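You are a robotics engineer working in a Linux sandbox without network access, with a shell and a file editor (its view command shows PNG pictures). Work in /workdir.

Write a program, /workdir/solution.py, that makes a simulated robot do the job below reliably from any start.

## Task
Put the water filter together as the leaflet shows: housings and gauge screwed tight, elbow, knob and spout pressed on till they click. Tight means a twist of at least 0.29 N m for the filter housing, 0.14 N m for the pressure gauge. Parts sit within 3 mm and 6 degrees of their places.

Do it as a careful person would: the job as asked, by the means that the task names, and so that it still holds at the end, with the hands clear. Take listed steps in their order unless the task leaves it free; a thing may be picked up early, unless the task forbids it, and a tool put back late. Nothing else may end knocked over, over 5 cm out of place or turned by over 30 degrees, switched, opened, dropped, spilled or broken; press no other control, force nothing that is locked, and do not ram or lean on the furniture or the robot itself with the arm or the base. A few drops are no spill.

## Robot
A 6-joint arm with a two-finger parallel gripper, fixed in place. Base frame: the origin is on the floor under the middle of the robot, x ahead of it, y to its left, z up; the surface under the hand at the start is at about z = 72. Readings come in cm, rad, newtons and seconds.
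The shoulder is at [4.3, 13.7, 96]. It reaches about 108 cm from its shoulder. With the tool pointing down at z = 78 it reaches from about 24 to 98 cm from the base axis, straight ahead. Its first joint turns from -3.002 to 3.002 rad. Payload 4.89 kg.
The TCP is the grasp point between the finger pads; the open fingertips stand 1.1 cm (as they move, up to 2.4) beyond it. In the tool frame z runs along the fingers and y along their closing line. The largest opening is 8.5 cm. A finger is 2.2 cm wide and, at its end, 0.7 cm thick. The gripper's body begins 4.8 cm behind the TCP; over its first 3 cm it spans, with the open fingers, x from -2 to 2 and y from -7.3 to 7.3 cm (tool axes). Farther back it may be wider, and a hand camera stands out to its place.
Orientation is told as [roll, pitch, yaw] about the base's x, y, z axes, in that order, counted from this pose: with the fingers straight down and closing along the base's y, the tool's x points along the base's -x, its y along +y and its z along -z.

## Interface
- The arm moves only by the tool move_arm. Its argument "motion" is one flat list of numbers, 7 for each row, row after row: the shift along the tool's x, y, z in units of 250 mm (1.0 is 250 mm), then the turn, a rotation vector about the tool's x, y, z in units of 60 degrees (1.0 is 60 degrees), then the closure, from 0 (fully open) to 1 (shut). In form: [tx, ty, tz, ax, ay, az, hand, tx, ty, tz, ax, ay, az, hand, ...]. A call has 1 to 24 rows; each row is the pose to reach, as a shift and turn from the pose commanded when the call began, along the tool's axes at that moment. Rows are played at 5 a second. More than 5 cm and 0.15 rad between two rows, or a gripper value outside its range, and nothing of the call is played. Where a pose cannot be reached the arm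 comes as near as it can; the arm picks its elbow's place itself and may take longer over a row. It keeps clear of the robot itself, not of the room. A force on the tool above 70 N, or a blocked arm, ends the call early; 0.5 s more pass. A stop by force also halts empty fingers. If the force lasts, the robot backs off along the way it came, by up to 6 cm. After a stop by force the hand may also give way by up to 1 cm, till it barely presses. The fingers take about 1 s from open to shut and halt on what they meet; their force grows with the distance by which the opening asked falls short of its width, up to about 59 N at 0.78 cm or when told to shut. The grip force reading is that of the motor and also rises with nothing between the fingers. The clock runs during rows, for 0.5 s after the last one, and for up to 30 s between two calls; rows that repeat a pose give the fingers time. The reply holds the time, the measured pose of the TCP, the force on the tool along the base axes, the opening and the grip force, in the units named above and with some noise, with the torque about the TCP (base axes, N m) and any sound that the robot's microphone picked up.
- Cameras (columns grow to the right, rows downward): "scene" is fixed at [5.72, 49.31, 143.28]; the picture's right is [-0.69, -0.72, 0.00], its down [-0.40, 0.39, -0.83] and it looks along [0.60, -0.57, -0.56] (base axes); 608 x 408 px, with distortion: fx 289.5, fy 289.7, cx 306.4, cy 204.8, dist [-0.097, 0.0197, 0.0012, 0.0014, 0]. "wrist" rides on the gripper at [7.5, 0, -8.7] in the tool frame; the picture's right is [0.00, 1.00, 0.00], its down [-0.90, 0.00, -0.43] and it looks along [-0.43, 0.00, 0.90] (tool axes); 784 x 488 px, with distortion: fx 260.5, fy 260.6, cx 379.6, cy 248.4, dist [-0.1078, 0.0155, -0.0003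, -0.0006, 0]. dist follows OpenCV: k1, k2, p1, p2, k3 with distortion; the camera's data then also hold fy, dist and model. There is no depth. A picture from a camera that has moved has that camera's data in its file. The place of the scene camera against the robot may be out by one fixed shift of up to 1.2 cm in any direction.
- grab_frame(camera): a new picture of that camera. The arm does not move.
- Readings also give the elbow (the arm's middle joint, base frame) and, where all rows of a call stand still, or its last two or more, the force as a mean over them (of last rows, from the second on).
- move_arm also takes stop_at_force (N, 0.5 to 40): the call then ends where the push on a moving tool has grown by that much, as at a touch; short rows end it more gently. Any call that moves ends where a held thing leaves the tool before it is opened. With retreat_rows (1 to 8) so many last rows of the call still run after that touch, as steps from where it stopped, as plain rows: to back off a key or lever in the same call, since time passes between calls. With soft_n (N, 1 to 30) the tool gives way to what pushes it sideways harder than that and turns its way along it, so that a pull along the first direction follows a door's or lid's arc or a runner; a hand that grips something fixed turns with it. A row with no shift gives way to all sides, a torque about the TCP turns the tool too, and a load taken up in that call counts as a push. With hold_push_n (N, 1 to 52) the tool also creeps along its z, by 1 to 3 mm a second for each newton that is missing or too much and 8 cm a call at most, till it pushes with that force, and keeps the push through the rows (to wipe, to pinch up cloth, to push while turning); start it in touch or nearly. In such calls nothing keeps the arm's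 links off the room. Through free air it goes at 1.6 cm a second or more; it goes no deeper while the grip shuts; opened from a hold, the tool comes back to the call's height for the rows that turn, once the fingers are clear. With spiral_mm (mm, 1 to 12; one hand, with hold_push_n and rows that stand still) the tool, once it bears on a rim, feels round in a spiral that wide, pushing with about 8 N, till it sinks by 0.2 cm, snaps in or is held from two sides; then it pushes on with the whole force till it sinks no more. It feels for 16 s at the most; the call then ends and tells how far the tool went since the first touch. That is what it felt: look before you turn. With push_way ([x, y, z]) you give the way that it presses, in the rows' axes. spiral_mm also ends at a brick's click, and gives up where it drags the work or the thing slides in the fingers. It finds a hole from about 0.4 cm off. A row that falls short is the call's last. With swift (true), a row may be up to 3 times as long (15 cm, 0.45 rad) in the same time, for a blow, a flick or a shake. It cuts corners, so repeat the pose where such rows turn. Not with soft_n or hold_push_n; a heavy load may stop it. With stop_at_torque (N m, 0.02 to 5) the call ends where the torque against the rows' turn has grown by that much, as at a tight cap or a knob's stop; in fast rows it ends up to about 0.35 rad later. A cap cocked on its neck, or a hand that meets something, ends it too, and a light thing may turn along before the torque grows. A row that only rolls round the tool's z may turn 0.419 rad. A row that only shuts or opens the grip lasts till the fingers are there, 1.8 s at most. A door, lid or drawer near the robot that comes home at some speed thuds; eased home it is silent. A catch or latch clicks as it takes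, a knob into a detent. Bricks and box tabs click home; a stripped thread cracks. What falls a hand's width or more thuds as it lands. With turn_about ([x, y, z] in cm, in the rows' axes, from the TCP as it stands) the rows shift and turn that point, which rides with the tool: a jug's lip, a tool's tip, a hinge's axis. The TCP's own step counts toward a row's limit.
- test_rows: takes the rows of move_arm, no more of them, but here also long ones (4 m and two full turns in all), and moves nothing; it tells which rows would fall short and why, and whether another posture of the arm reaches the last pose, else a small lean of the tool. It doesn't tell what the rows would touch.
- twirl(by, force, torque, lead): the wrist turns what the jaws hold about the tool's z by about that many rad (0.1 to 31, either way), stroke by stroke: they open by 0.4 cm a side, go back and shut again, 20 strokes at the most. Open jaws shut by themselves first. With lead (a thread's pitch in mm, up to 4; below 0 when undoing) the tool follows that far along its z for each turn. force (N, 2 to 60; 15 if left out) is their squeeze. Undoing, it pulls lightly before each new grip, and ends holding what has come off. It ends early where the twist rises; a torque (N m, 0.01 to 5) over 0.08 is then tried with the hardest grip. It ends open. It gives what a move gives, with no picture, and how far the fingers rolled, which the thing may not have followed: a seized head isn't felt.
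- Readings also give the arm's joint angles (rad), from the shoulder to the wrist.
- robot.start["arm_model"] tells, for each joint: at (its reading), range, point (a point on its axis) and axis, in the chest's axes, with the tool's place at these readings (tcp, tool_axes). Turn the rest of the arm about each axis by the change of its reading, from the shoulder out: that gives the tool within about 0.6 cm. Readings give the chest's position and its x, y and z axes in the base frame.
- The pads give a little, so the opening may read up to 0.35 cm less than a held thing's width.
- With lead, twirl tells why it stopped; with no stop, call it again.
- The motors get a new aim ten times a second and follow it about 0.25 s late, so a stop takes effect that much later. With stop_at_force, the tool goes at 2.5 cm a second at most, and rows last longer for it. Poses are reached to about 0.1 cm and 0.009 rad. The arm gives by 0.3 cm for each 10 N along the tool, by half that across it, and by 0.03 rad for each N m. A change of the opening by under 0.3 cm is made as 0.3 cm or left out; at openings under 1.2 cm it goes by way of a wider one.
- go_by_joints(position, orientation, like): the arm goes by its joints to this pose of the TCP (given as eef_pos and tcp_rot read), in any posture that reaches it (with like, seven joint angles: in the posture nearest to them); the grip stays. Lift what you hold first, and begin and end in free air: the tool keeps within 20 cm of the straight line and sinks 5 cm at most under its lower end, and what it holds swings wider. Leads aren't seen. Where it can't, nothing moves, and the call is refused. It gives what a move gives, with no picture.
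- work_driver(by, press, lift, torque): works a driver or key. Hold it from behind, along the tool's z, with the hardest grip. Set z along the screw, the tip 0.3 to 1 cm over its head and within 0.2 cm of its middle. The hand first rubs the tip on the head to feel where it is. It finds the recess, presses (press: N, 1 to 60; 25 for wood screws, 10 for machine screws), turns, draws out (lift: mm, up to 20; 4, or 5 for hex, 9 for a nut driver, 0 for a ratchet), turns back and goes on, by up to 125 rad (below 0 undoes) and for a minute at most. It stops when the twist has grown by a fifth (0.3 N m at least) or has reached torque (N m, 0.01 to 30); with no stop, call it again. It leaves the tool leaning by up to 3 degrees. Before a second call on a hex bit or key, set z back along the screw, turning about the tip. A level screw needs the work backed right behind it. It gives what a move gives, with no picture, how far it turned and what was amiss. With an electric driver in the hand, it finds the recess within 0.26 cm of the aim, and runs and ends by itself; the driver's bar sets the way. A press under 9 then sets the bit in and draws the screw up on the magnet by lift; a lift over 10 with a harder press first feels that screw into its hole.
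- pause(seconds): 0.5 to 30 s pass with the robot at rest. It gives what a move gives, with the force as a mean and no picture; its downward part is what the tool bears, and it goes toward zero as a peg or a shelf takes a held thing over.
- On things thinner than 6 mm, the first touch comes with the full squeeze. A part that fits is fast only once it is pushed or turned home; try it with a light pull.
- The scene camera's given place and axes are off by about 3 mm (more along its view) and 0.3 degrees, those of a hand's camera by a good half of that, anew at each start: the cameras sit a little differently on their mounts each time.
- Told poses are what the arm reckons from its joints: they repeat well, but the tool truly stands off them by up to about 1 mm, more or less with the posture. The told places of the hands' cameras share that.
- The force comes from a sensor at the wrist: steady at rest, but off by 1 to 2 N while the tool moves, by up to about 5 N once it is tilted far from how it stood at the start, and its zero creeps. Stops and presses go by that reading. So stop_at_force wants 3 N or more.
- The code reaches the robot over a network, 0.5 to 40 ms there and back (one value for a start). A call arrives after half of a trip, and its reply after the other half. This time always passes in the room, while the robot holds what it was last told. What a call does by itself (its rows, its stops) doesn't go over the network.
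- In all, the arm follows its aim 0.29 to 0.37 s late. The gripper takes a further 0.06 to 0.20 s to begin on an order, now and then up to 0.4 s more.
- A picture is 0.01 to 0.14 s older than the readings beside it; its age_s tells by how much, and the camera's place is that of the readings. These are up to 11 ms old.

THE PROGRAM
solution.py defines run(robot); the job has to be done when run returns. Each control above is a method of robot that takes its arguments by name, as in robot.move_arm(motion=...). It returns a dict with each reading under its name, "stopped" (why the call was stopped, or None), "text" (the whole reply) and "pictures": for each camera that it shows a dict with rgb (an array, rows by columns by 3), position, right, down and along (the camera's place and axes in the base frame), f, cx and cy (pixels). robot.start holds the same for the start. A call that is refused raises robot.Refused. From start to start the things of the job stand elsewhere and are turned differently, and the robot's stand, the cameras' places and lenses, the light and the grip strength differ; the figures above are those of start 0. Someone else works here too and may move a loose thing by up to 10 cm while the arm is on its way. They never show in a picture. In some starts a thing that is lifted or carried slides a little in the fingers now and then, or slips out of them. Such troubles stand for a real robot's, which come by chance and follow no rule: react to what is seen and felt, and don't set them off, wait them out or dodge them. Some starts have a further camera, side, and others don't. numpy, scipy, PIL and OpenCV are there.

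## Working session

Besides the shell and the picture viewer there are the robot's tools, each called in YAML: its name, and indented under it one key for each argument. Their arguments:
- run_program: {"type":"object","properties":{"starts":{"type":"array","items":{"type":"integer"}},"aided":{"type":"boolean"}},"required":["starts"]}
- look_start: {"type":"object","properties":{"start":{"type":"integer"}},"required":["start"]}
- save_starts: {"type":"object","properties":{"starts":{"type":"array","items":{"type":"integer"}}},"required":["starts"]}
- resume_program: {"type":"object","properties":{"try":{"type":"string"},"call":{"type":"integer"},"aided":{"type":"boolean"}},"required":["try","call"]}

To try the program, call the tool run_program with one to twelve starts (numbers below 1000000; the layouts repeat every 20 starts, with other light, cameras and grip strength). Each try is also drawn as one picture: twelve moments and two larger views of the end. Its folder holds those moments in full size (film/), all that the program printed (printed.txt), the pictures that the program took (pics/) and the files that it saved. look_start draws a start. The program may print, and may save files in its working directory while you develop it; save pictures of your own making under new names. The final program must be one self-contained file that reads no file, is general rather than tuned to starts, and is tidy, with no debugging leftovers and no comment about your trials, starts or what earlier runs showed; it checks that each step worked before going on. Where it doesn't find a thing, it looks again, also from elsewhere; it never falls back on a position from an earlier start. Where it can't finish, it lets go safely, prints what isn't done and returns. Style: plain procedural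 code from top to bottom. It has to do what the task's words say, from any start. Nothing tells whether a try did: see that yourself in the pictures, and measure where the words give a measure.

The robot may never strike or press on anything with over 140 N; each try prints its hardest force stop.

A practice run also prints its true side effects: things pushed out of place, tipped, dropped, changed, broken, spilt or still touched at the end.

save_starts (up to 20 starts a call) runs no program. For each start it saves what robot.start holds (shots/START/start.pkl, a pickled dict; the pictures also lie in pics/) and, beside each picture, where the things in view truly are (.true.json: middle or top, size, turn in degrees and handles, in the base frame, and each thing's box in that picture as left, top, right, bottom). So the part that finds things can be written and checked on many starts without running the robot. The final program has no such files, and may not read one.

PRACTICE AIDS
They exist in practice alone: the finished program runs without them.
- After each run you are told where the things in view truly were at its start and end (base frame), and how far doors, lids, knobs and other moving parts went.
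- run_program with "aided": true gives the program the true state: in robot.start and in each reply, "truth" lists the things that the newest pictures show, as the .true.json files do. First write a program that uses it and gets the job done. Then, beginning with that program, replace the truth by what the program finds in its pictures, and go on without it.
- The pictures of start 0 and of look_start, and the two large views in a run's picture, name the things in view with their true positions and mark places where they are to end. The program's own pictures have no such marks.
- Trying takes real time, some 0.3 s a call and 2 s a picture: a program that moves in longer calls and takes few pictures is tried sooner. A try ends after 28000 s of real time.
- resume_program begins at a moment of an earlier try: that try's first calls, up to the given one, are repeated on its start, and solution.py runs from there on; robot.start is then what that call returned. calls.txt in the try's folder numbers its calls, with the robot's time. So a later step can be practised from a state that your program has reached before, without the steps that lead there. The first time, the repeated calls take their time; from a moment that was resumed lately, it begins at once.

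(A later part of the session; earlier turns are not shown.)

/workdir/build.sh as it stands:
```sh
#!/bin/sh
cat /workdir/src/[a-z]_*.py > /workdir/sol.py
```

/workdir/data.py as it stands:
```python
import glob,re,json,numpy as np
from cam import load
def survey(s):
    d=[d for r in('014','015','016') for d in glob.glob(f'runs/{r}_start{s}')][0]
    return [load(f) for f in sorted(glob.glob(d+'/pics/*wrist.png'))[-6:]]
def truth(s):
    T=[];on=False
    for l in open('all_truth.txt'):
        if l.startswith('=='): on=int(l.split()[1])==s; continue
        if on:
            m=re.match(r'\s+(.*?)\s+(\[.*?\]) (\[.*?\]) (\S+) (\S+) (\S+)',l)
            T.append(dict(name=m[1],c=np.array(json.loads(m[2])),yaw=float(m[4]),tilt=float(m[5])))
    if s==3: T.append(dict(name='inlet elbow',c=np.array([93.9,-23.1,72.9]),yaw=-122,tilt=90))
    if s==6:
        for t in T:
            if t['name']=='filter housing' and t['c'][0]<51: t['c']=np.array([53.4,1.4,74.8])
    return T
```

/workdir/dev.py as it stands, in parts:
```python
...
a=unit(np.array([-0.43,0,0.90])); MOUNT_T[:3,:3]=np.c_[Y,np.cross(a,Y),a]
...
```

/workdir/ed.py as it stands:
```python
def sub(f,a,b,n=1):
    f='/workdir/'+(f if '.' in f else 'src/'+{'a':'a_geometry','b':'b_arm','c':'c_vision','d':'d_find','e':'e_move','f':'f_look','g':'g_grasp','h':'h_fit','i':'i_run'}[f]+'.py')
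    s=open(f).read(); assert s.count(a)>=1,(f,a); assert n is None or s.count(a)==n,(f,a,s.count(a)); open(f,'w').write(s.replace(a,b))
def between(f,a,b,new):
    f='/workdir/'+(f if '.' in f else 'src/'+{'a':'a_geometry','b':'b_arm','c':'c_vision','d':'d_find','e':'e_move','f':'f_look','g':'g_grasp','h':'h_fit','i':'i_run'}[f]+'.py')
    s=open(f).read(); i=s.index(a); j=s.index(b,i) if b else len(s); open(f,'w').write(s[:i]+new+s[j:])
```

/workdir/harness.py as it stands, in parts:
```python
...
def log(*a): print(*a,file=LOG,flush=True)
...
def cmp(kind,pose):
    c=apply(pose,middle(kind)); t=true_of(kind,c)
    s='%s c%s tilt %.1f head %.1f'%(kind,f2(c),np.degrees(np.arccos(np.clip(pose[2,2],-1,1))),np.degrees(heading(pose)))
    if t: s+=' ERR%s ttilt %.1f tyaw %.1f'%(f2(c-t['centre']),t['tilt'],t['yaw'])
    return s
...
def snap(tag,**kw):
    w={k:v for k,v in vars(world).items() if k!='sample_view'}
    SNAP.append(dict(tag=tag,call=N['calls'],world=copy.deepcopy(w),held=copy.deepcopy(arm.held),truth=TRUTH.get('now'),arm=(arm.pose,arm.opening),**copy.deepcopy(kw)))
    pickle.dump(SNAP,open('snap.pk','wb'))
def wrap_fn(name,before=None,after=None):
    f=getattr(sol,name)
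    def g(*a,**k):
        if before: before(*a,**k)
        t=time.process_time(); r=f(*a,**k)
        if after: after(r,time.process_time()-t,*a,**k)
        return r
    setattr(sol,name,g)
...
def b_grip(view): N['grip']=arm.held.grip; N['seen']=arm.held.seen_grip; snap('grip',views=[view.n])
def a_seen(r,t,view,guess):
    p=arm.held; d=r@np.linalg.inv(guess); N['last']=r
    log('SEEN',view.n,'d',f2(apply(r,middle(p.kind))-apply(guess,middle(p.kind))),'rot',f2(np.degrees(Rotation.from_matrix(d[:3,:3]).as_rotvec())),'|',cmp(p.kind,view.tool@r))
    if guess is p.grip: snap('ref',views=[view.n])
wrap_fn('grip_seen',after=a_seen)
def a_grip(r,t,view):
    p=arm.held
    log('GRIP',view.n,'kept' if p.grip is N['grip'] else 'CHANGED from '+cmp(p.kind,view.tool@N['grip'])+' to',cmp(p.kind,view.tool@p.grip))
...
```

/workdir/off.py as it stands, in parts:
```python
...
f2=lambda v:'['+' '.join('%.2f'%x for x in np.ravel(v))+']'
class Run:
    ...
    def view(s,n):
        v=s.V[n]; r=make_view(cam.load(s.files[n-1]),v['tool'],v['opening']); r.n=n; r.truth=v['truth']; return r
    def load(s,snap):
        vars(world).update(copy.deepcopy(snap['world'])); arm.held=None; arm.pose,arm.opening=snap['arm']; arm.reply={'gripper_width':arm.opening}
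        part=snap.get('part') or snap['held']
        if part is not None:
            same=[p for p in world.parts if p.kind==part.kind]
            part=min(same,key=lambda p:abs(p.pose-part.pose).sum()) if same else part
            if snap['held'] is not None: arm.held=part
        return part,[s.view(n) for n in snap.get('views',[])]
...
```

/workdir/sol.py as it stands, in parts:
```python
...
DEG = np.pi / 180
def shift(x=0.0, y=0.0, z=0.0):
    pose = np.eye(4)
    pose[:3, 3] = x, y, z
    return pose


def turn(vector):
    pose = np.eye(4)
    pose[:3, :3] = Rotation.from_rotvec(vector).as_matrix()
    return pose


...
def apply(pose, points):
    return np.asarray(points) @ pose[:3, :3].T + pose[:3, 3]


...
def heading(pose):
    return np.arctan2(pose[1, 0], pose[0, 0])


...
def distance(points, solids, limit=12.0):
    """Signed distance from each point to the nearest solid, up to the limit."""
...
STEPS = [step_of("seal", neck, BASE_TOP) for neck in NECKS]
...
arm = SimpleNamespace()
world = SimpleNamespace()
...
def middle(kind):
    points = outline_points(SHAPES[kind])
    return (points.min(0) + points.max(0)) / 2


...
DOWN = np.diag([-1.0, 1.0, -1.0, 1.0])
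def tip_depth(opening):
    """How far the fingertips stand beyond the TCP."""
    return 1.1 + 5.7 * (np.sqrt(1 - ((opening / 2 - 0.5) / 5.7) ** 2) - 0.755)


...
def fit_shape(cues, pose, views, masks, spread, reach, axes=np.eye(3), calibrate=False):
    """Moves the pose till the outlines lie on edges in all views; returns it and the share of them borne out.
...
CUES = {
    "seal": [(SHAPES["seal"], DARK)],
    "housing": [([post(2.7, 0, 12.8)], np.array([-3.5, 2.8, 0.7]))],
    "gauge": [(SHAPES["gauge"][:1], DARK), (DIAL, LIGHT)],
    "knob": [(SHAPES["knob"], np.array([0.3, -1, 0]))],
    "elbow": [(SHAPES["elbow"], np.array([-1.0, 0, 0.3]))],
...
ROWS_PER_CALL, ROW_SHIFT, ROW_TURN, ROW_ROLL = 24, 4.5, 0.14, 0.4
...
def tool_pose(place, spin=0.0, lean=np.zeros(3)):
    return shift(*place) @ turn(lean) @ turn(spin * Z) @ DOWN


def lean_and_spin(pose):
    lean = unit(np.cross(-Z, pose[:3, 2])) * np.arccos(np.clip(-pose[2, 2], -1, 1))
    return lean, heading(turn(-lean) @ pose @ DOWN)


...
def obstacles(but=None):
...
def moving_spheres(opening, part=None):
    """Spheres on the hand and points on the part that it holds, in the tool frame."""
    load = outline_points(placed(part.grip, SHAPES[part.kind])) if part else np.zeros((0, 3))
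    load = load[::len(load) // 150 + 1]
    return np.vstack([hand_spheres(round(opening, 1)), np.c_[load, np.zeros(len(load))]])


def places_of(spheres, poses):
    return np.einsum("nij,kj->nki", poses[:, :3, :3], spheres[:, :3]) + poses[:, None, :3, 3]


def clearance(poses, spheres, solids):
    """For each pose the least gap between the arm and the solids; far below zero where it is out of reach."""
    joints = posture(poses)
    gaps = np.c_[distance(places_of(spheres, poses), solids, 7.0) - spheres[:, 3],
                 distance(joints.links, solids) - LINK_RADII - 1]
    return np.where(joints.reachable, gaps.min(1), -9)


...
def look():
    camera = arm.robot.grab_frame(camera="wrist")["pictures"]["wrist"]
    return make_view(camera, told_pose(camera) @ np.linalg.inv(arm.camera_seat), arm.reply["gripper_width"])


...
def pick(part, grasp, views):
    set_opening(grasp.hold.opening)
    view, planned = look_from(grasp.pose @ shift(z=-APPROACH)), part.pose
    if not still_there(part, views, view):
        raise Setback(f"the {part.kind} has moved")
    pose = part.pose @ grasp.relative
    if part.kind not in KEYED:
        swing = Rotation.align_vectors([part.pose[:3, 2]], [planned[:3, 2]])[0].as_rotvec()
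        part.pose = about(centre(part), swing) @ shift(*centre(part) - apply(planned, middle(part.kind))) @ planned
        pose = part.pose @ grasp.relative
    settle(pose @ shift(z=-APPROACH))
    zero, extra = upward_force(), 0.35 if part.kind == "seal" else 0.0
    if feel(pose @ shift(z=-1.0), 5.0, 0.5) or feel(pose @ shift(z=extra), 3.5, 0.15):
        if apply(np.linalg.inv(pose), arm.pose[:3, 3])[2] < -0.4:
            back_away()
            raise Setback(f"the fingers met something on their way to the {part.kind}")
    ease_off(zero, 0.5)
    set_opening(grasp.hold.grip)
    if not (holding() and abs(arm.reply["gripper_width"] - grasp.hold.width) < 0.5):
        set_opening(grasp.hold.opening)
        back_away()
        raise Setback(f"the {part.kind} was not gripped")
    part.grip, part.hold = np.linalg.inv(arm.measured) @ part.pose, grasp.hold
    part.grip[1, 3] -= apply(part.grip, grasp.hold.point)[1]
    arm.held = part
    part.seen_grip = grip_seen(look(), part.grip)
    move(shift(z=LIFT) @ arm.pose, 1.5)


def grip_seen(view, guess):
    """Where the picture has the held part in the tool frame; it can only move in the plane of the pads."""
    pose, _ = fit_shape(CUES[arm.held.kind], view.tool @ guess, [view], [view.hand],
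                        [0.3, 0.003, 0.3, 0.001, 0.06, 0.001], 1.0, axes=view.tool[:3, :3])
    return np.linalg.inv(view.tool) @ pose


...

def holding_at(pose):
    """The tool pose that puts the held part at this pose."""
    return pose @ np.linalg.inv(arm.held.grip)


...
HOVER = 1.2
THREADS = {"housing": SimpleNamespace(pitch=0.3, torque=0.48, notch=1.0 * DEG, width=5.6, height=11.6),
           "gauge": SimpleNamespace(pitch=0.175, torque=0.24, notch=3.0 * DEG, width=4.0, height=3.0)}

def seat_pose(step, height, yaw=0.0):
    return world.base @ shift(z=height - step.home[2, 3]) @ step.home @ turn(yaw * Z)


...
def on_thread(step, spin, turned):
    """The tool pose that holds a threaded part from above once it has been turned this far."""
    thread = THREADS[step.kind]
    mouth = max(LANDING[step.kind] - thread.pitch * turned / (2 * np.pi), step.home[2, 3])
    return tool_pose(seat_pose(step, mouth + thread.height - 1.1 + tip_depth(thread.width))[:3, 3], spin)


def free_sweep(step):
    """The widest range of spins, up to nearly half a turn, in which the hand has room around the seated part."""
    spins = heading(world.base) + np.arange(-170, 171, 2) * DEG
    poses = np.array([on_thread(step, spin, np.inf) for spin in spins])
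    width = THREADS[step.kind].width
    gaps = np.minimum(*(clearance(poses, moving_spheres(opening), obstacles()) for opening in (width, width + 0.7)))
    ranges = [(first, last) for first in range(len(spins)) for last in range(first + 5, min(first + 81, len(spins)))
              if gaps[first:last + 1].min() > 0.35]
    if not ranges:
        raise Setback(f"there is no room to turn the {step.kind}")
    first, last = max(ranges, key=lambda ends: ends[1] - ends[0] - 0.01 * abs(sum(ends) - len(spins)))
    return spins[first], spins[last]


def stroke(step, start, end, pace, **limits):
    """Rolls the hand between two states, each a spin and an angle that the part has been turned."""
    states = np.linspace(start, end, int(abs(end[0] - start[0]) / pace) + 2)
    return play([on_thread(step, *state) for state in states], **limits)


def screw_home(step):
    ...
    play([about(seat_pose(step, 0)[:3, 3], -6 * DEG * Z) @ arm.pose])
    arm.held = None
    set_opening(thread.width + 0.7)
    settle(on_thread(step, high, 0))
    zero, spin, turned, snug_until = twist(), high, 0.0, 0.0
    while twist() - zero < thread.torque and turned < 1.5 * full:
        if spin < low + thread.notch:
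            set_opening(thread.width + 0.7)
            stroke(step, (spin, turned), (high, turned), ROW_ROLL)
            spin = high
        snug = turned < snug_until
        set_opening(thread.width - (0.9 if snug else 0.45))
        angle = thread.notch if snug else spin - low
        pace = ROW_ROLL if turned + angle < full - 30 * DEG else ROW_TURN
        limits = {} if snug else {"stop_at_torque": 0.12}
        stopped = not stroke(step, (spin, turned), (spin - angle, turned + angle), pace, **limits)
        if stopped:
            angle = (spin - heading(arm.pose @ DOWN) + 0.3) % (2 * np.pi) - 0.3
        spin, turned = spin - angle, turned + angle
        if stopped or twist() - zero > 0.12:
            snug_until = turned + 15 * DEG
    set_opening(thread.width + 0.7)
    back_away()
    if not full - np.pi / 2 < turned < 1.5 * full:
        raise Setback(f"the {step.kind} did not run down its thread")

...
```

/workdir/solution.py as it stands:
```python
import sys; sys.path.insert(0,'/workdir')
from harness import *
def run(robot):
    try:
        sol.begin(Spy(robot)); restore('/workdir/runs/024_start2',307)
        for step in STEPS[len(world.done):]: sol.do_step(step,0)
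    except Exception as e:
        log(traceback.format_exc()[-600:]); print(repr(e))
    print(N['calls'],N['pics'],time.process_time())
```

resume_program:
  try: "024_start2"
  call: 307
  aided: true

```text
start 2: the program ran to its end; ended at 861 s after 224 calls; force stops 0; side effects: filter gauge is still touched; picture: runs/025_start2/film.png
truly, at the start (base frame, cm): filter base middle [71.8, 9.4, 75.4], turned -90.0 degrees; housing seal middle [59.0, 43.9, 73.6], turned -88.0 degrees; sediment cartridge middle [58.2, -37.4, 77.2], turned 45.0 degrees; housing seal middle [59.3, 36.8, 73.6], turned -88.0 degrees; carbon cartridge middle [74.6, -27.3, 77.8], turned -170.0 degrees; housing seal middle [59.5, 29.7, 73.6], turned -88.0 degrees; softener cartridge middle [92.5, -13.9, 77.2], turned -165.0 degrees; filter housing middle [74.7, 37.7, 75.4], turned -119.0 degrees; filter housing middle [67.3, 37.1, 79.0], turned -88.0 degrees; filter housing middle [54.3, 14.9, 74.8], turned 152.0 degrees; inlet elbow middle [82.7, -31.4, 72.9], turned 92.0 degrees; pressure gauge middle [55.7, -0.6, 73.7], turned -73.0 degrees; valve knob middle [70.7, -14.1, 73.7], turned -156.0 degrees; swan spout middle [62.7, -15.0, 73.4], turned -38.0 degrees; draining tray middle [63.7, -20.6, 72.9], turned -90.0 degrees; leaflet middle [89.2, 12.4, 85.3], turned -90.0 degrees
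truly, at the end (base frame, cm): filter base middle [71.8, 9.4, 75.4], turned -90.0 degrees; housing seal middle [74.5, 0.6, 75.7], turned -102.0 degrees; sediment cartridge middle [74.5, 18.2, 82.3], turned 90.0 degrees; housing seal middle [74.6, 9.4, 75.7], turned -72.0 degrees; carbon cartridge middle [74.6, 9.5, 82.3], turned -139.0 degrees; housing seal middle [74.6, 18.2, 75.7], turned -149.0 degrees; softener cartridge middle [74.5, 0.6, 82.3], turned 134.0 degrees; filter housing middle [74.5, 0.6, 82.4], turned 112.0 degrees; filter housing middle [74.6, 18.2, 82.4], turned -107.0 degrees; filter housing middle [74.6, 9.4, 82.4], turned 130.0 degrees; inlet elbow middle [82.7, -31.4, 72.9], turned 92.0 degrees; pressure gauge middle [66.9, 13.9, 80.2], turned -58.0 degrees; valve knob middle [70.7, -14.1, 73.7], turned -156.0 degrees; swan spout middle [62.7, -15.0, 73.4], turned -38.0 degrees; leaflet middle [89.2, 12.4, 85.3], turned -90.0 degrees; draining tray middle [63.8, 37.0, 72.7], turned -88.0 degrees
Setback('there is no room to turn the gauge')
531 32 17.31833542
```

```bash
cd /workdir; ./L | cut -c1-220
```

```text
/workdir/runs/025_start2
STEP 7 housing call 309 cpu 0
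MOUTH 0.044
INSPECT 1s housing c[54.21 14.97 74.71] tilt 91.1 head 151.6 ERR[-0.09 0.07 -0.09] ttilt 90.0 tyaw 152.0 merit 2.40 sup 0.75 agr 0.92 [3, 4, 5]
PLAN none 0.2s
PLAN 0.3s hold [0.00 0.00 9.30] cost 0.34 tilt 35 spin 62 -> [59.71 5.46 72.00] tilt 56 spin -30
HOVER True housing c[54.22 14.98 74.74] tilt 91.3 head 151.6 ERR[-0.08 0.08 -0.06] ttilt 90.0 tyaw 152.0 sup 0.74 6
SEEN 7 d [0.03 0.00 -0.32] rot [-0.00 -0.67 0.00] | housing c[54.31 15.13 74.99] tilt 90.4 head 151.5 ERR[0.01 0.23 0.19] ttilt 90.0 tyaw 152.0
SEEN 8 d [0.03 0.00 0.02] rot [-0.01 -0.58 0.01] | housing c[59.47 5.56 81.61] tilt 1.7 head 59.8 ERR[-0.23 0.16 0.11] ttilt 2.0 tyaw 150.0
GRIP 8 kept housing c[59.71 5.41 81.49] tilt 0.5 head 59.8 ERR[0.01 0.01 -0.01] ttilt 2.0 tyaw 150.0
MOUTH 0.064
INSPECT 1s housing c[59.88 5.44 78.39] tilt 0.0 head -0.0 ERR[-0.02 0.14 -0.01] ttilt 0.0 tyaw 150.0 merit 1.91 sup 0.55 agr 0.85 [9, 10, 11]
PLAN 3.8s hold [0.00 0.00 9.30] cost 0.01 tilt 0 spin -15 -> [74.56 9.46 76.90] tilt 0 spin -30
HOVER True housing c[59.86 5.42 78.33] tilt 0.0 head -0.0 ERR[-0.04 0.12 -0.07] ttilt 0.0 tyaw 150.0 sup 0.55 12
SEEN 13 d [0.10 -0.00 -0.07] rot [0.00 0.11 0.00] | housing c[59.81 5.51 78.39] tilt 0.1 head -0.0 ERR[-0.09 0.11 -0.11] ttilt 0.0 tyaw 150.0
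SEEN 14 d [-0.09 0.00 0.06] rot [-0.00 0.36 0.00] | housing c[74.62 9.47 95.26] tilt 0.3 head -15.1 ERR[0.02 0.07 -0.14] ttilt 0.0 tyaw 135.0
GRIP 14 kept housing c[74.62 9.47 95.25] tilt 0.1 head -15.1 ERR[0.02 0.07 -0.15] ttilt 0.0 tyaw 135.0
STEP 8 housing call 404 cpu 7
MOUTH 0.000
INSPECT 1s housing c[73.38 38.10 75.32] tilt 90.5 head 164.9 ERR[-0.02 -0.00 -0.08] ttilt 90.0 tyaw 165.0 merit 2.28 sup 0.72 agr 0.83 [15, 16, 17]
PLAN none 0.2s
PLAN 0.3s hold [0.00 0.00 9.30] cost 0.45 tilt 38 spin 70 -> [59.71 5.46 72.00] tilt 56 spin -30
HOVER True housing c[73.38 38.09 75.32] tilt 90.2 head 164.9 ERR[-0.02 -0.01 -0.08] ttilt 90.0 tyaw 165.0 sup 0.72 18
SEEN 19 d [0.08 -0.00 0.31] rot [-0.00 0.51 0.00] | housing c[73.42 37.85 75.11] tilt 90.6 head 164.9 ERR[-0.08 -0.25 -0.29] ttilt 90.0 tyaw 165.0
SEEN 20 d [0.00 0.00 0.07] rot [-0.01 0.20 0.01] | housing c[59.99 5.31 81.19] tilt 0.9 head 74.7 ERR[0.29 -0.09 -0.31] ttilt 0.0 tyaw 137.0
GRIP 20 kept housing c[59.75 5.44 81.47] tilt 0.3 head 74.7 ERR[0.05 0.04 -0.03] ttilt 0.0 tyaw 137.0
MOUTH 0.049
INSPECT 1s housing c[59.73 5.57 78.40] tilt 0.0 head -0.0 ERR[0.03 0.07 -0.00] ttilt 0.0 tyaw 137.0 merit 1.93 sup 0.60 agr 0.82 [21, 22, 23]
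PLAN 3.6s hold [0.00 0.00 9.30] cost 0.01 tilt 0 spin -15 -> [74.53 0.66 76.90] tilt 0 spin -30
HOVER True housing c[59.72 5.56 78.35] tilt 0.1 head -0.0 ERR[0.02 0.06 -0.05] ttilt 0.0 tyaw 137.0 sup 0.57 24
SEEN 25 d [0.08 0.00 -0.08] rot [0.00 -2.74 0.00] | housing c[59.65 5.61 78.39] tilt 2.7 head 0.0 ERR[-0.15 0.11 -0.11] ttilt 0.0 tyaw 137.0
SEEN 26 d [-0.48 0.00 0.31] rot [0.00 6.24 -0.00] | housing c[74.94 0.50 95.07] tilt 3.3 head -15.3 ERR[0.34 -0.10 -0.33] ttilt 0.0 tyaw 122.0
GRIP 26 CHANGED from housing c[74.59 0.70 95.30] tilt 0.2 head -15.3 ERR[-0.01 0.10 -0.10] ttilt 0.0 tyaw 122.0 to housing c[75.00 0.46 94.99] tilt 6.0 head -15.3 ERR[0.40 -0.14 -0.41] ttilt 0.0 tyaw 122.0
STEP 9 gauge call 505 cpu 14
INSPECT 1s gauge c[55.70 -0.61 73.73] tilt 0.0 head -0.0 ERR[0.00 -0.01 0.03] ttilt 0.0 tyaw -73.0 merit 2.00 sup 0.64 agr 0.66 [27, 28, 29]
PLAN 2.1s hold [0.00 0.00 2.40] cost 0.04 tilt 12 spin -15 -> [67.37 13.88 76.50] tilt 12 spin -0
HOVER True gauge c[55.70 -0.60 73.72] tilt 0.0 head -0.0 ERR[0.00 -0.00 0.02] ttilt 0.0 tyaw -73.0 sup 0.68 30
SEEN 31 d [-0.03 -0.00 0.04] rot [-0.00 0.86 0.00] | gauge c[55.73 -0.72 73.70] tilt 0.9 head -0.0 ERR[0.03 -0.02 0.00] ttilt 0.0 tyaw -73.0
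SEEN 32 d [-0.47 -0.00 0.52] rot [-0.00 -2.61 0.00] | gauge c[68.00 13.98 79.34] tilt 1.5 head 14.8 ERR[0.60 0.08 -0.46] ttilt 1.0 tyaw -58.0
GRIP 32 CHANGED from gauge c[67.39 13.98 79.79] tilt 0.3 head 14.8 ERR[-0.01 0.08 -0.01] ttilt 1.0 tyaw -58.0 to gauge c[67.96 13.98 79.38] tilt 2.3 head 14.8 ERR[0.56 0.08 -0.42] ttilt 1.0 tyaw -58.0
in STEPS[len(world.done):]: sol.do_step(step,0)
                                         ~~~~~~~~~~~^^^^^^^^
  File "/workdir/harness.py", line 41, in g
    t=time.process_time(); r=f(*a,**k)
                             ~^^^^^^^^
  File "/workdir/sol.py", line 1463, in do_step
    screw_home(step)
    ~~~~~~~~~~^^^^^^
  File "/workdir/sol.py", line 1374, in screw_home
    low, high = free_sweep(step)
                ~~~~~~~~~~^^^^^^
  File "/workdir/sol.py", line 1359, in free_sweep
    raise Setback(f"there is no room to turn the {step.kind}")
sol.Setback: there is no room to turn the gauge
```

```bash
cd /workdir && cat dev.py | head -40; python - <<'E'
from off import *
R=Run('025')
ims=[]
for n in (7,8,25,26,31,32):
    v=R.view(n); ims.append(cv2.cvtColor(v.rgb.astype(np.uint8),cv2.COLOR_RGB2BGR)[110:488,160:600])
cv2.imwrite('v/a.png',np.vstack([np.hstack(ims[0::2]),np.hstack(ims[1::2])]))
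E
```

```text
import sol, numpy as np, cv2, glob
from sol import *
import data, cam
MOUNT_T=np.eye(4); MOUNT_T[:3,3]=[7.5,0,-8.7]
a=unit(np.array([-0.43,0,0.90])); MOUNT_T[:3,:3]=np.c_[Y,np.cross(a,Y),a]
def view_of(c,opening=0.):
    T=shift(*c['position']); T[:3,:3]=np.c_[c['right'],c['down'],c['along']]
    return make_view(c,T@np.linalg.inv(MOUNT_T),opening)
def survey_views(s):
    world.mount=np.eye(4); vs=[view_of(c) for c in data.survey(s)]; learn_colour_cast(vs); return vs
def draw(view,solids,im=None,col=(0,255,0),z=1):
    im=view.rgb.astype(np.uint8).copy() if im is None else im
    p,uv,n=outer_edge(view,solids,view.hand*0)
    for u in uv: cv2.circle(im,tuple(((u+.5)*z-.5).round().astype(int)),0 if z==1 else 1,col,-1)
    return im
def crop(view,P,solids,size=60,z=4):
    u=project(view,P).round().astype(int)
    im=cv2.resize(view.rgb.astype(np.uint8),None,fx=z,fy=z,interpolation=cv2.INTER_CUBIC)
    for s in solids: im=draw(view,s,im,z=z)
    return cv2.getRectSubPix(im,(size*z,size*z),(float(u[0]*z),float(u[1]*z)))
def sheet(ims,n,f='v/a.png'):
    ims=list(ims); ims+=[ims[0]*0]*(-len(ims)%n)
    cam.save(f,np.vstack([np.hstack(ims[i:i+n]) for i in range(0,len(ims),n)]))Traceback (most recent call last):
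  File "<stdin>", line 5, in <module>
  File "/workdir/off.py", line 11, in view
    v=s.V[n]; r=make_view(cam.load(s.files[n-1]),v['tool'],v['opening']); r.n=n; r.truth=v['truth']; return r
                ~~~~~~~~~^^^^^^^^^^^^^^^^^^^^^^^^^^^^^^^^^^^^^^^^^^^^^^^
  File "/workdir/sol.py", line 265, in make_view
    places = apply(np.linalg.inv(camera_pose(view)) @ tool, spheres[:, :3])
                                 ~~~~~~~~~~~^^^^^^
  File "/workdir/sol.py", line 275, in camera_pose
    return view.told @ world.mount
                       ^^^^^^^^^^^
AttributeError: 'types.SimpleNamespace' object has no attribute 'mount'
```

View /workdir/v/a.png

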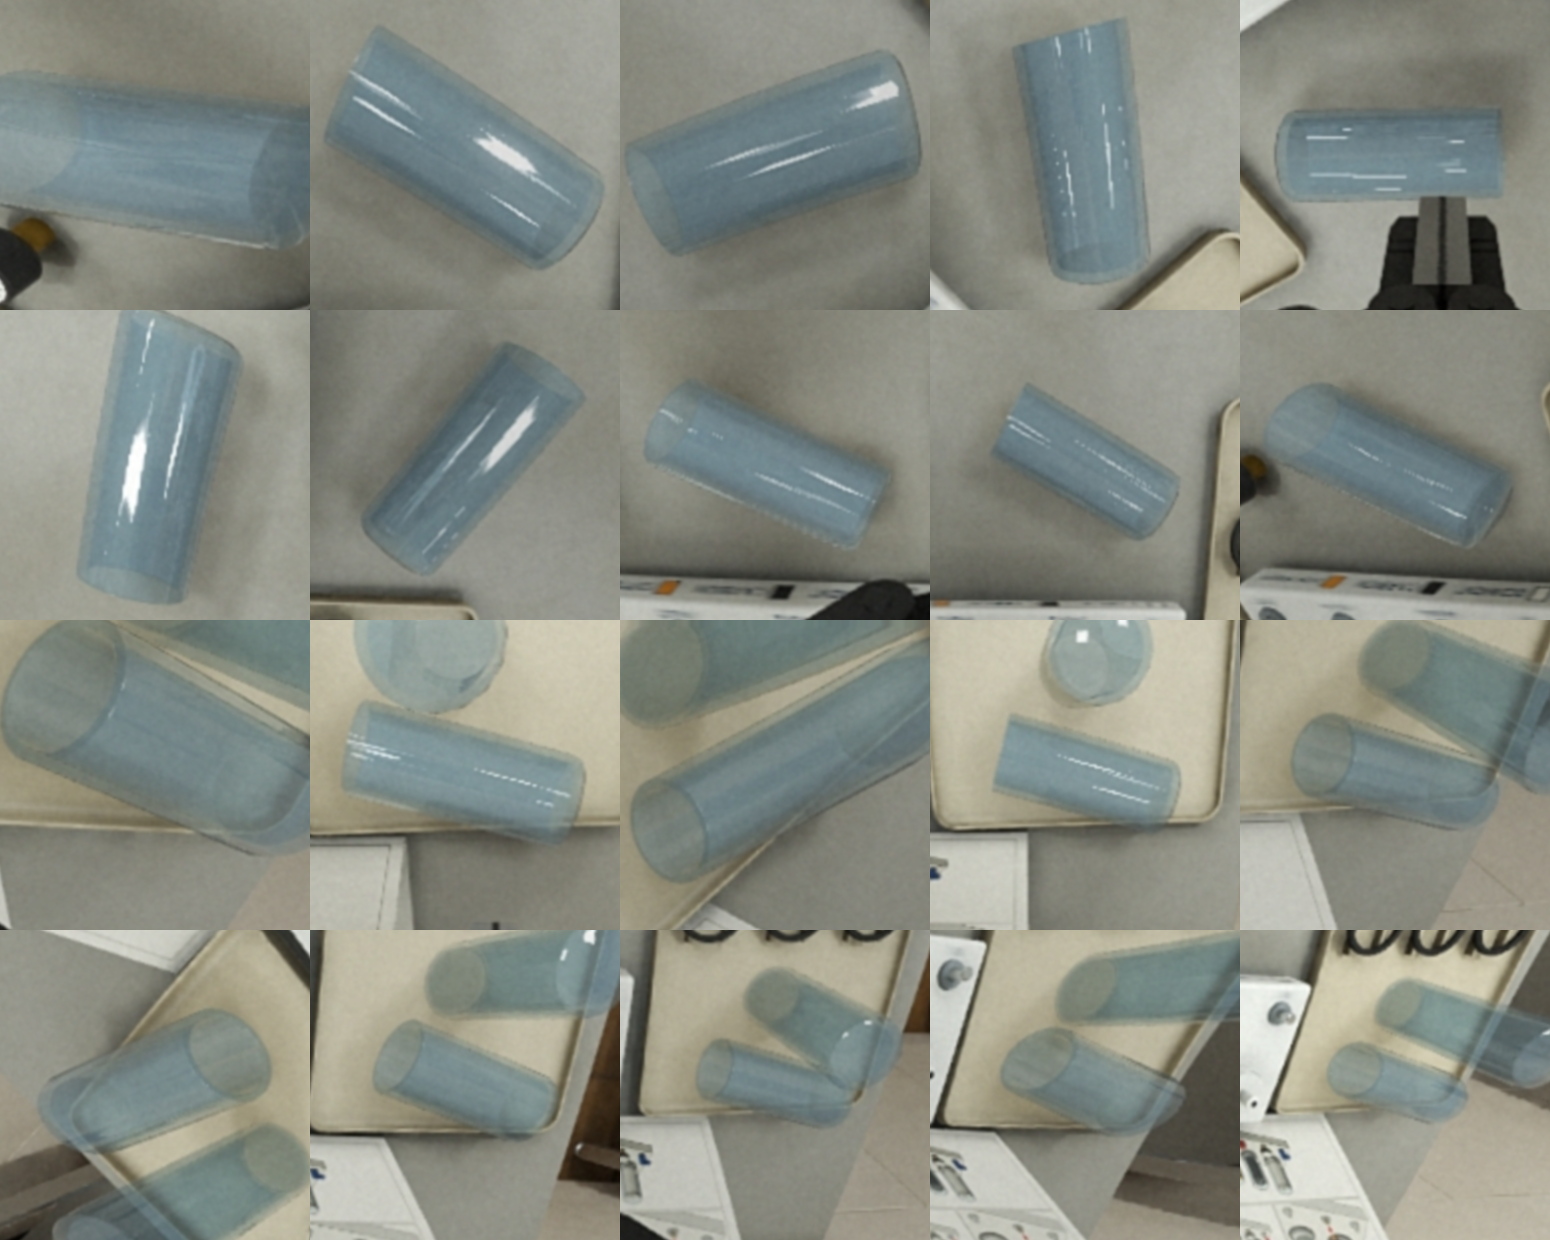

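```bash
cd /workdir && python - <<'E'
from off import *
R=Run('025'); R.load(R.snaps[-1])
ims=[]
for n in (7,8,25,26,31,32):
    v=R.view(n); ims.append(cv2.cvtColor(v.rgb.astype(np.uint8),cv2.COLOR_RGB2BGR)[110:488,160:600])
cv2.imwrite('v/a.png',np.vstack([np.hstack(ims[0::2]),np.hstack(ims[1::2])]))
E
```

```text
(no output)
```

View /workdir/v/a.png

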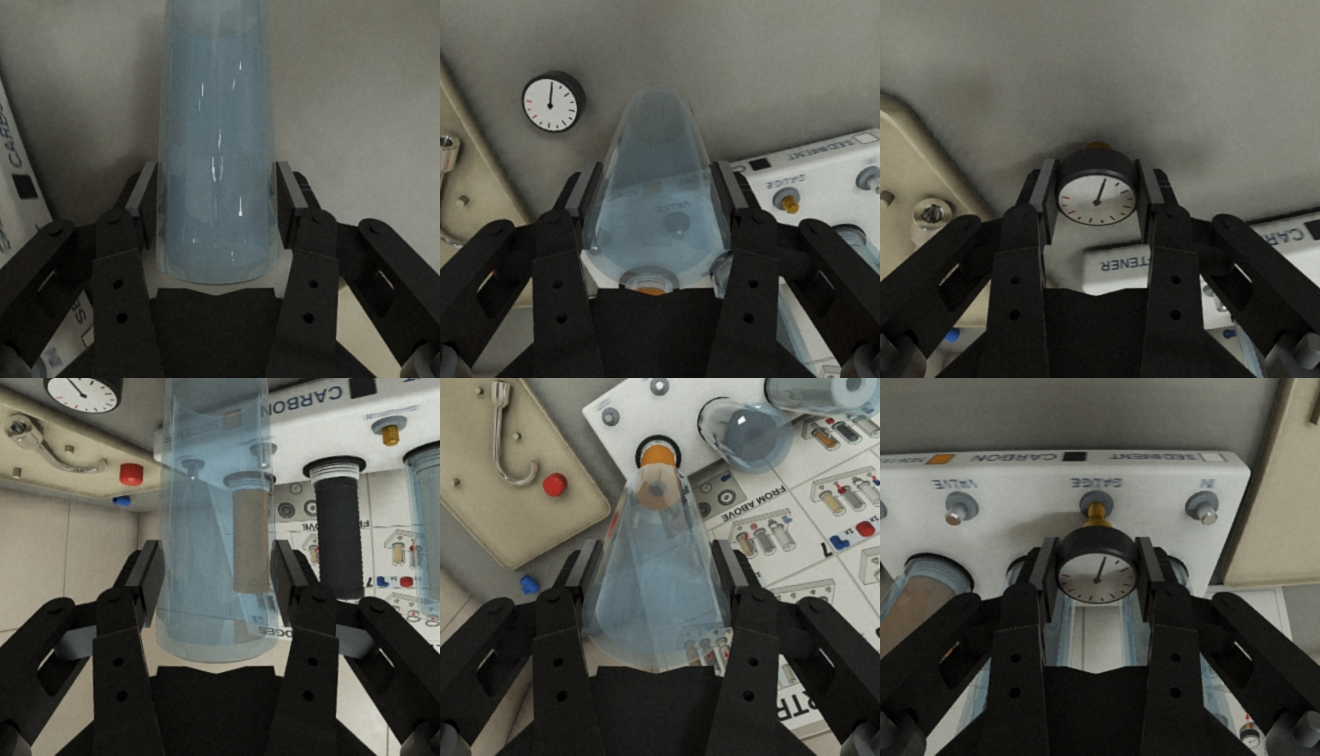

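```bash
cd /workdir && cat > t12.py <<'E'
from off import *
R=Run('025'); R.load(R.snaps[-1]); step=STEPS[9]
sol.world.done=STEPS[:9]
spins=np.arange(-30,31,4)*DEG
for h in (3.0,3.3):
  THREADS['gauge'].height=h
  poses=np.array([on_thread(step,s,np.inf) for s in spins]); print(poses[0][:3,3])
  for o in (4.0,4.7):
    sp=moving_spheres(o)
    g=distance(places_of(sp,poses),obstacles(),7)-sp[:,3]
    print(o,f2(g.min(1)),sp[g[len(spins)//2].argmin()],sp[g[-1].argmin()],f2(clearance(poses,sp,obstacles())[::5]))
E
python t12.py
```

```text
[67.37346536 13.882146   79.99559058]
4.0 [-0.06 -0.15 -0.18 -0.14 -0.03 0.14 0.36 0.62 0.59 0.34 0.12 -0.04 -0.14 -0.18 -0.15 -0.04] [-5.25  0.85 -8.65  0.5 ] [-5.25  0.85 -8.65  0.5 ] [-0.06 0.14 0.12 -0.04]
4.7 [-0.06 -0.15 -0.18 -0.14 -0.03 0.14 0.36 0.62 0.59 0.34 0.12 -0.04 -0.14 -0.18 -0.15 -0.04] [-5.25  0.85 -8.65  0.5 ] [-5.25  0.85 -8.65  0.5 ] [-0.06 0.14 0.12 -0.04]
[67.37346536 13.88214599 80.29559058]
4.0 [-0.05 -0.15 -0.18 -0.13 -0.03 0.14 0.36 0.62 0.60 0.34 0.12 -0.04 -0.14 -0.18 -0.14 -0.04] [-5.25  0.85 -8.65  0.5 ] [-5.25  0.85 -8.65  0.5 ] [-0.05 0.14 0.12 -0.04]
4.7 [-0.05 -0.15 -0.18 -0.13 -0.03 0.14 0.36 0.62 0.60 0.34 0.12 -0.04 -0.14 -0.18 -0.14 -0.04] [-5.25  0.85 -8.65  0.5 ] [-5.25  0.85 -8.65  0.5 ] [-0.05 0.14 0.12 -0.04]
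```

```bash
cd /workdir && python - <<'E'
from ed import *
between('h','THREADS = ','def seat_pose','''THREADS = {"housing": SimpleNamespace(pitch=0.3, torque=0.48, notch=1 * DEG, width=5.6, height=11.6, lean=0.0),
           "gauge": SimpleNamespace(pitch=0.175, torque=0.24, notch=3 * DEG, width=4.0, height=2.6, lean=25 * DEG)}


''')
sub('h','''    """The tool pose that holds a threaded part from above once it has been turned this far."""''','''    """The tool pose that holds a threaded part once it has been turned this far; it may lean away from the housings."""''')
sub('h','''    return tool_pose(seat_pose(step, mouth + thread.height - 1.1 + tip_depth(thread.width))[:3, 3], spin)''','''    pose = tool_pose(seat_pose(step, mouth + thread.height)[:3, 3], spin, apply(turn(spin * Z), -thread.lean * Y))
    return pose @ shift(z=1.1 - tip_depth(thread.width))''')
sub('h','''def stroke(step, start, end, pace, **limits):
    """Rolls the hand between two states, each a spin and an angle that the part has been turned."""
''','''def stroke(step, start, end, slow=False, **limits):
    """Swings the hand between two states, each a spin and an angle that the part has been turned."""
    pace = ROW_TURN if slow or THREADS[step.kind].lean else ROW_ROLL
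''')
sub('h','(high, turned), ROW_ROLL)','(high, turned))')
sub('h','pace = ROW_ROLL if turned + angle < full - 30 * DEG else ROW_TURN','near_end = turned + angle > full - 30 * DEG')
sub('h','turned + angle), pace, **limits)','turned + angle), near_end, **limits)')
sub('h','heading(arm.pose @ DOWN) + 0.3','lean_and_spin(arm.pose)[1] + 0.3')
E
./build.sh; cat > t12.py <<'E'
from off import *
R=Run('025'); R.load(R.snaps[-1]); step=STEPS[9]
sol.world.done=STEPS[:9]
for l in (15,20,25,30,35):
  THREADS['gauge'].lean=l*DEG
  lo,hi=free_sweep(step); P=on_thread(step,0,np.inf); print(l,np.degrees([lo,hi]).round(),f2(P[:3,3]),f2(P[:3,2]))
  spins=np.arange(-70,71,10)*DEG; poses=np.array([on_thread(step,s,np.inf) for s in spins]); print('  ',f2(clearance(poses,moving_spheres(4.7),obstacles())))
E
python t12.py
```

```text
15 [-48.  48.] [67.06 13.88 79.55] [0.26 0.00 -0.97]
   [-1.53 -0.73 0.23 0.99 1.69 1.94 1.94 1.94 1.94 1.94 1.66 0.96 0.19 -0.77 -1.56]
20 [-52.  52.] [66.96 13.88 79.52] [0.34 0.00 -0.94]
   [-1.23 -0.24 0.58 1.23 1.96 1.96 1.96 1.96 1.96 1.96 1.95 1.20 0.55 -0.27 -1.27]
25 [-56.  56.] [66.87 13.88 79.48] [0.42 0.00 -0.91]
   [-0.80 0.09 0.77 1.48 1.92 1.92 1.92 1.92 1.92 1.92 1.92 1.45 0.75 0.06 -0.83]
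30 [-58.  58.] [66.78 13.88 79.44] [0.50 0.00 -0.87]
   [-0.48 0.33 0.96 1.73 1.90 1.90 1.90 1.90 1.90 1.90 1.90 1.70 0.93 0.31 -0.53]
35 [-60.  60.] [66.69 13.88 79.38] [0.57 0.00 -0.82]
   [-0.30 0.45 1.16 1.87 1.87 1.87 1.87 1.87 1.87 1.87 1.87 1.87 1.13 0.42 -0.33]
```

```bash
cd /workdir && python - <<'E'
from ed import *
sub('h','lean=25 * DEG','lean=20 * DEG')
sub('h','.min() > 0.35]','.min() > 0.6]')
sub('g','part.seen_grip = grip_seen(look(), part.grip)','part.seen_grip, part.seen_support = grip_seen(look(), part.grip, 0.3)')
between('g','def grip_seen','def holding_at','''def grip_seen(view, guess, reach):
    """Where the picture has the held part in the tool frame, and how surely; it moves only in the plane of the pads."""
    spread = np.array([0.3, 0.003, 0.3, 0.001, 0.06, 0.001]) * reach
    pose, support = fit_shape(CUES[arm.held.kind], view.tool @ guess, [view], [view.hand], spread, reach, view.tool[:3, :3])
    return np.linalg.inv(view.tool) @ pose, support


def check_grip(view):
    """Takes account of how far the held part has slid since the last picture of it."""
    part = arm.held
    _, unmoved = grip_seen(view, part.seen_grip, 0.05)
    seen, support = grip_seen(view, part.seen_grip, 1.0)
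    if support > 1.6 * unmoved + 0.05:
        part.grip, part.seen_grip = seen @ np.linalg.inv(part.seen_grip) @ part.grip, seen


''')
between('harness.py','def a_seen','def a_grip','''def a_seen(r,t,view,guess,reach):
    r,sup=r; p=arm.held; d=r@np.linalg.inv(guess)
    log('  SEEN',view.n,reach,'sup %.2f'%sup,'d',f2(apply(r,middle(p.kind))-apply(guess,middle(p.kind))),'rot %.1f'%np.degrees(Rotation.from_matrix(d[:3,:3]).as_rotvec())[1])
    if guess is p.grip: snap('ref',views=[view.n]); log('REF',cmp(p.kind,view.tool@guess))
wrap_fn('grip_seen',after=a_seen)
''')
E
./build.sh; sed -i "s/024_start2',307/025_start2',505/" solution.py; grep -n "STEP 9" runs/025_start2/log.txt;  grep -B3 "STEP 9" runs/025_start2/log.txt | cut -c1-60; wc -l runs/025_start2/calls.txt; grep '    #5[0-9][0-9] ' runs/025_start2/log.txt | tail -1 | cut -c1-40
```

```text
402:STEP 9 gauge call 505 cpu 14
    #   e [0.11 -0.01 0.03] [0.00 0.00 0.44]
    #505 2  [74.51 0.59 93.53] r [0.11 0.00 -52.77] F [0.10 
    #   e [-0.02 -0.07 0.02] [0.07 -0.09 0.44]
STEP 9 gauge call 505 cpu 14
531 runs/025_start2/calls.txt
    #531 2  [66.67 13.95 82.15] r [-0.29
```

resume_program:
  try: "025_start2"
  call: 505
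  aided: true

```text
start 2: the program ran to its end; ended at 1193 s after 247 calls; force stops 0; side effects: none; picture: runs/026_start2/film.png
truly, at the start (base frame, cm): filter base middle [71.8, 9.4, 75.4], turned -90.0 degrees; housing seal middle [59.0, 43.9, 73.6], turned -88.0 degrees; sediment cartridge middle [58.2, -37.4, 77.2], turned 45.0 degrees; housing seal middle [59.3, 36.8, 73.6], turned -88.0 degrees; carbon cartridge middle [74.6, -27.3, 77.8], turned -170.0 degrees; housing seal middle [59.5, 29.7, 73.6], turned -88.0 degrees; softener cartridge middle [92.5, -13.9, 77.2], turned -165.0 degrees; filter housing middle [74.7, 37.7, 75.4], turned -119.0 degrees; filter housing middle [67.3, 37.1, 79.0], turned -88.0 degrees; filter housing middle [54.3, 14.9, 74.8], turned 152.0 degrees; inlet elbow middle [82.7, -31.4, 72.9], turned 92.0 degrees; pressure gauge middle [55.7, -0.6, 73.7], turned -73.0 degrees; valve knob middle [70.7, -14.1, 73.7], turned -156.0 degrees; swan spout middle [62.7, -15.0, 73.4], turned -38.0 degrees; draining tray middle [63.7, -20.6, 72.9], turned -90.0 degrees; leaflet middle [89.2, 12.4, 85.3], turned -90.0 degrees
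truly, at the end (base frame, cm): filter base middle [71.8, 9.4, 75.4], turned -90.0 degrees; housing seal middle [74.5, 0.6, 75.7], turned -102.0 degrees; sediment cartridge middle [74.5, 18.2, 82.3], turned 90.0 degrees; housing seal middle [74.6, 9.4, 75.7], turned -71.0 degrees; carbon cartridge middle [74.6, 9.5, 82.3], turned -139.0 degrees; housing seal middle [74.6, 18.2, 75.7], turned -149.0 degrees; softener cartridge middle [74.5, 0.6, 82.3], turned 134.0 degrees; filter housing middle [74.5, 0.6, 82.4], turned 113.0 degrees; filter housing middle [74.6, 18.2, 82.4], turned -107.0 degrees; filter housing middle [74.6, 9.4, 82.4], turned 130.0 degrees; inlet elbow middle [82.7, -31.4, 72.9], turned 92.0 degrees; pressure gauge middle [67.4, 13.8, 77.5], turned -47.0 degrees; valve knob middle [67.4, 5.0, 76.9], turned -170.0 degrees; swan spout middle [62.7, -15.0, 73.4], turned -38.0 degrees; draining tray middle [63.7, -20.6, 72.9], turned -90.0 degrees; leaflet middle [89.2, 12.4, 85.3], turned -90.0 degrees
Setback('the elbow cannot be gripped')
752 17 8.900667
```

```bash
cd /workdir; ./L | cut -c1-200
```

```text
/workdir/runs/026_start2
STEP 9 gauge call 507 cpu 1
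INSPECT 1s gauge c[55.71 -0.61 73.72] tilt 0.0 head -0.0 ERR[0.01 -0.01 0.02] ttilt 0.0 tyaw -73.0 merit 2.00 sup 0.64 agr 0.66 [3, 4, 5]
PLAN 2.2s hold [0.00 0.00 2.40] cost 0.04 tilt 12 spin -15 -> [67.37 13.88 76.50] tilt 12 spin -0
HOVER True gauge c[55.72 -0.60 73.74] tilt 0.0 head -0.0 ERR[0.02 -0.00 0.04] ttilt 0.0 tyaw -73.0 sup 0.68 6
  SEEN 7 0.3 sup 0.63 d [-0.01 -0.00 0.02] rot 0.7
REF gauge c[55.72 -0.65 73.73] tilt 0.1 head -0.1 ERR[0.02 0.05 0.03] ttilt 0.0 tyaw -73.0
  SEEN 8 0.05 sup 0.56 d [0.00 -0.00 0.00] rot 0.0
  SEEN 8 1.0 sup 0.58 d [-0.42 -0.00 0.46] rot -2.2
GRIP 8 kept gauge c[67.37 13.91 79.85] tilt 0.2 head 14.5 ERR[-0.03 0.11 0.05] ttilt 0.0 tyaw -59.0
STEP 10 knob call 675 cpu 4
INSPECT 1s knob c[70.68 -14.05 73.57] tilt 0.0 head -0.0 ERR[-0.02 0.05 -0.13] ttilt 0.0 tyaw -156.0 merit 2.28 sup 0.64 agr 0.83 [9, 10, 11]
PLAN 1.6s hold [0.00 0.00 1.30] cost 0.33 tilt 12 spin 15 -> [67.34 5.08 75.95] tilt 12 spin -0
HOVER True knob c[70.69 -14.05 73.56] tilt 0.0 head -0.0 ERR[-0.01 0.05 -0.14] ttilt 0.0 tyaw -156.0 sup 0.61 12
  SEEN 13 0.3 sup 0.29 d [-0.07 -0.00 0.09] rot 0.3
REF knob c[70.67 -14.01 73.57] tilt 0.1 head -0.2 ERR[-0.03 0.09 -0.13] ttilt 0.0 tyaw -155.0
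  SEEN 14 0.05 sup 0.30 d [-0.00 -0.00 0.00] rot 0.0
  SEEN 14 1.0 sup 0.55 d [-0.30 -0.00 0.36] rot 1.8
GRIP 14 CHANGED from knob c[67.38 5.09 79.16] tilt 0.3 head -15.2 ERR[-0.02 0.09 -0.14] ttilt 0.0 tyaw -170.0 to knob c[67.75 5.09 78.87] tilt 1.6 head -15.1 ERR[0.35 0.09 -0.43] ttilt 0.0 tyaw -170.0
STEP 11 elbow call 742 cpu 7
INSPECT 1s elbow c[82.62 -31.22 72.73] tilt 91.3 head -89.2 ERR[-0.08 0.18 -0.17] ttilt 90.0 tyaw 92.0 merit 2.34 sup 0.70 agr 0.87 [15, 16, 17]
PLAN none 0.1s
PLAN none 0.1s
PLAN none 0.1s
Traceback (most recent call last):
  File "solution.py", line 6, in run
    for step in STEPS[len(world.done):]: sol.do_step(step,0)
                                         ~~~~~~~~~~~^^^^^^^^
  File "/workdir/harness.py", line 41, in g
    t=time.process_time(); r=f(*a,**k)
                             ~^^^^^^^^
  File "/workdir/sol.py", line 1459, in do_step
  File "/workdir/sol.py", line 1454, in fetch
    raise Setback(f"the {step.kind} cannot be gripped")
sol.Setback: the elbow cannot be gripped
```

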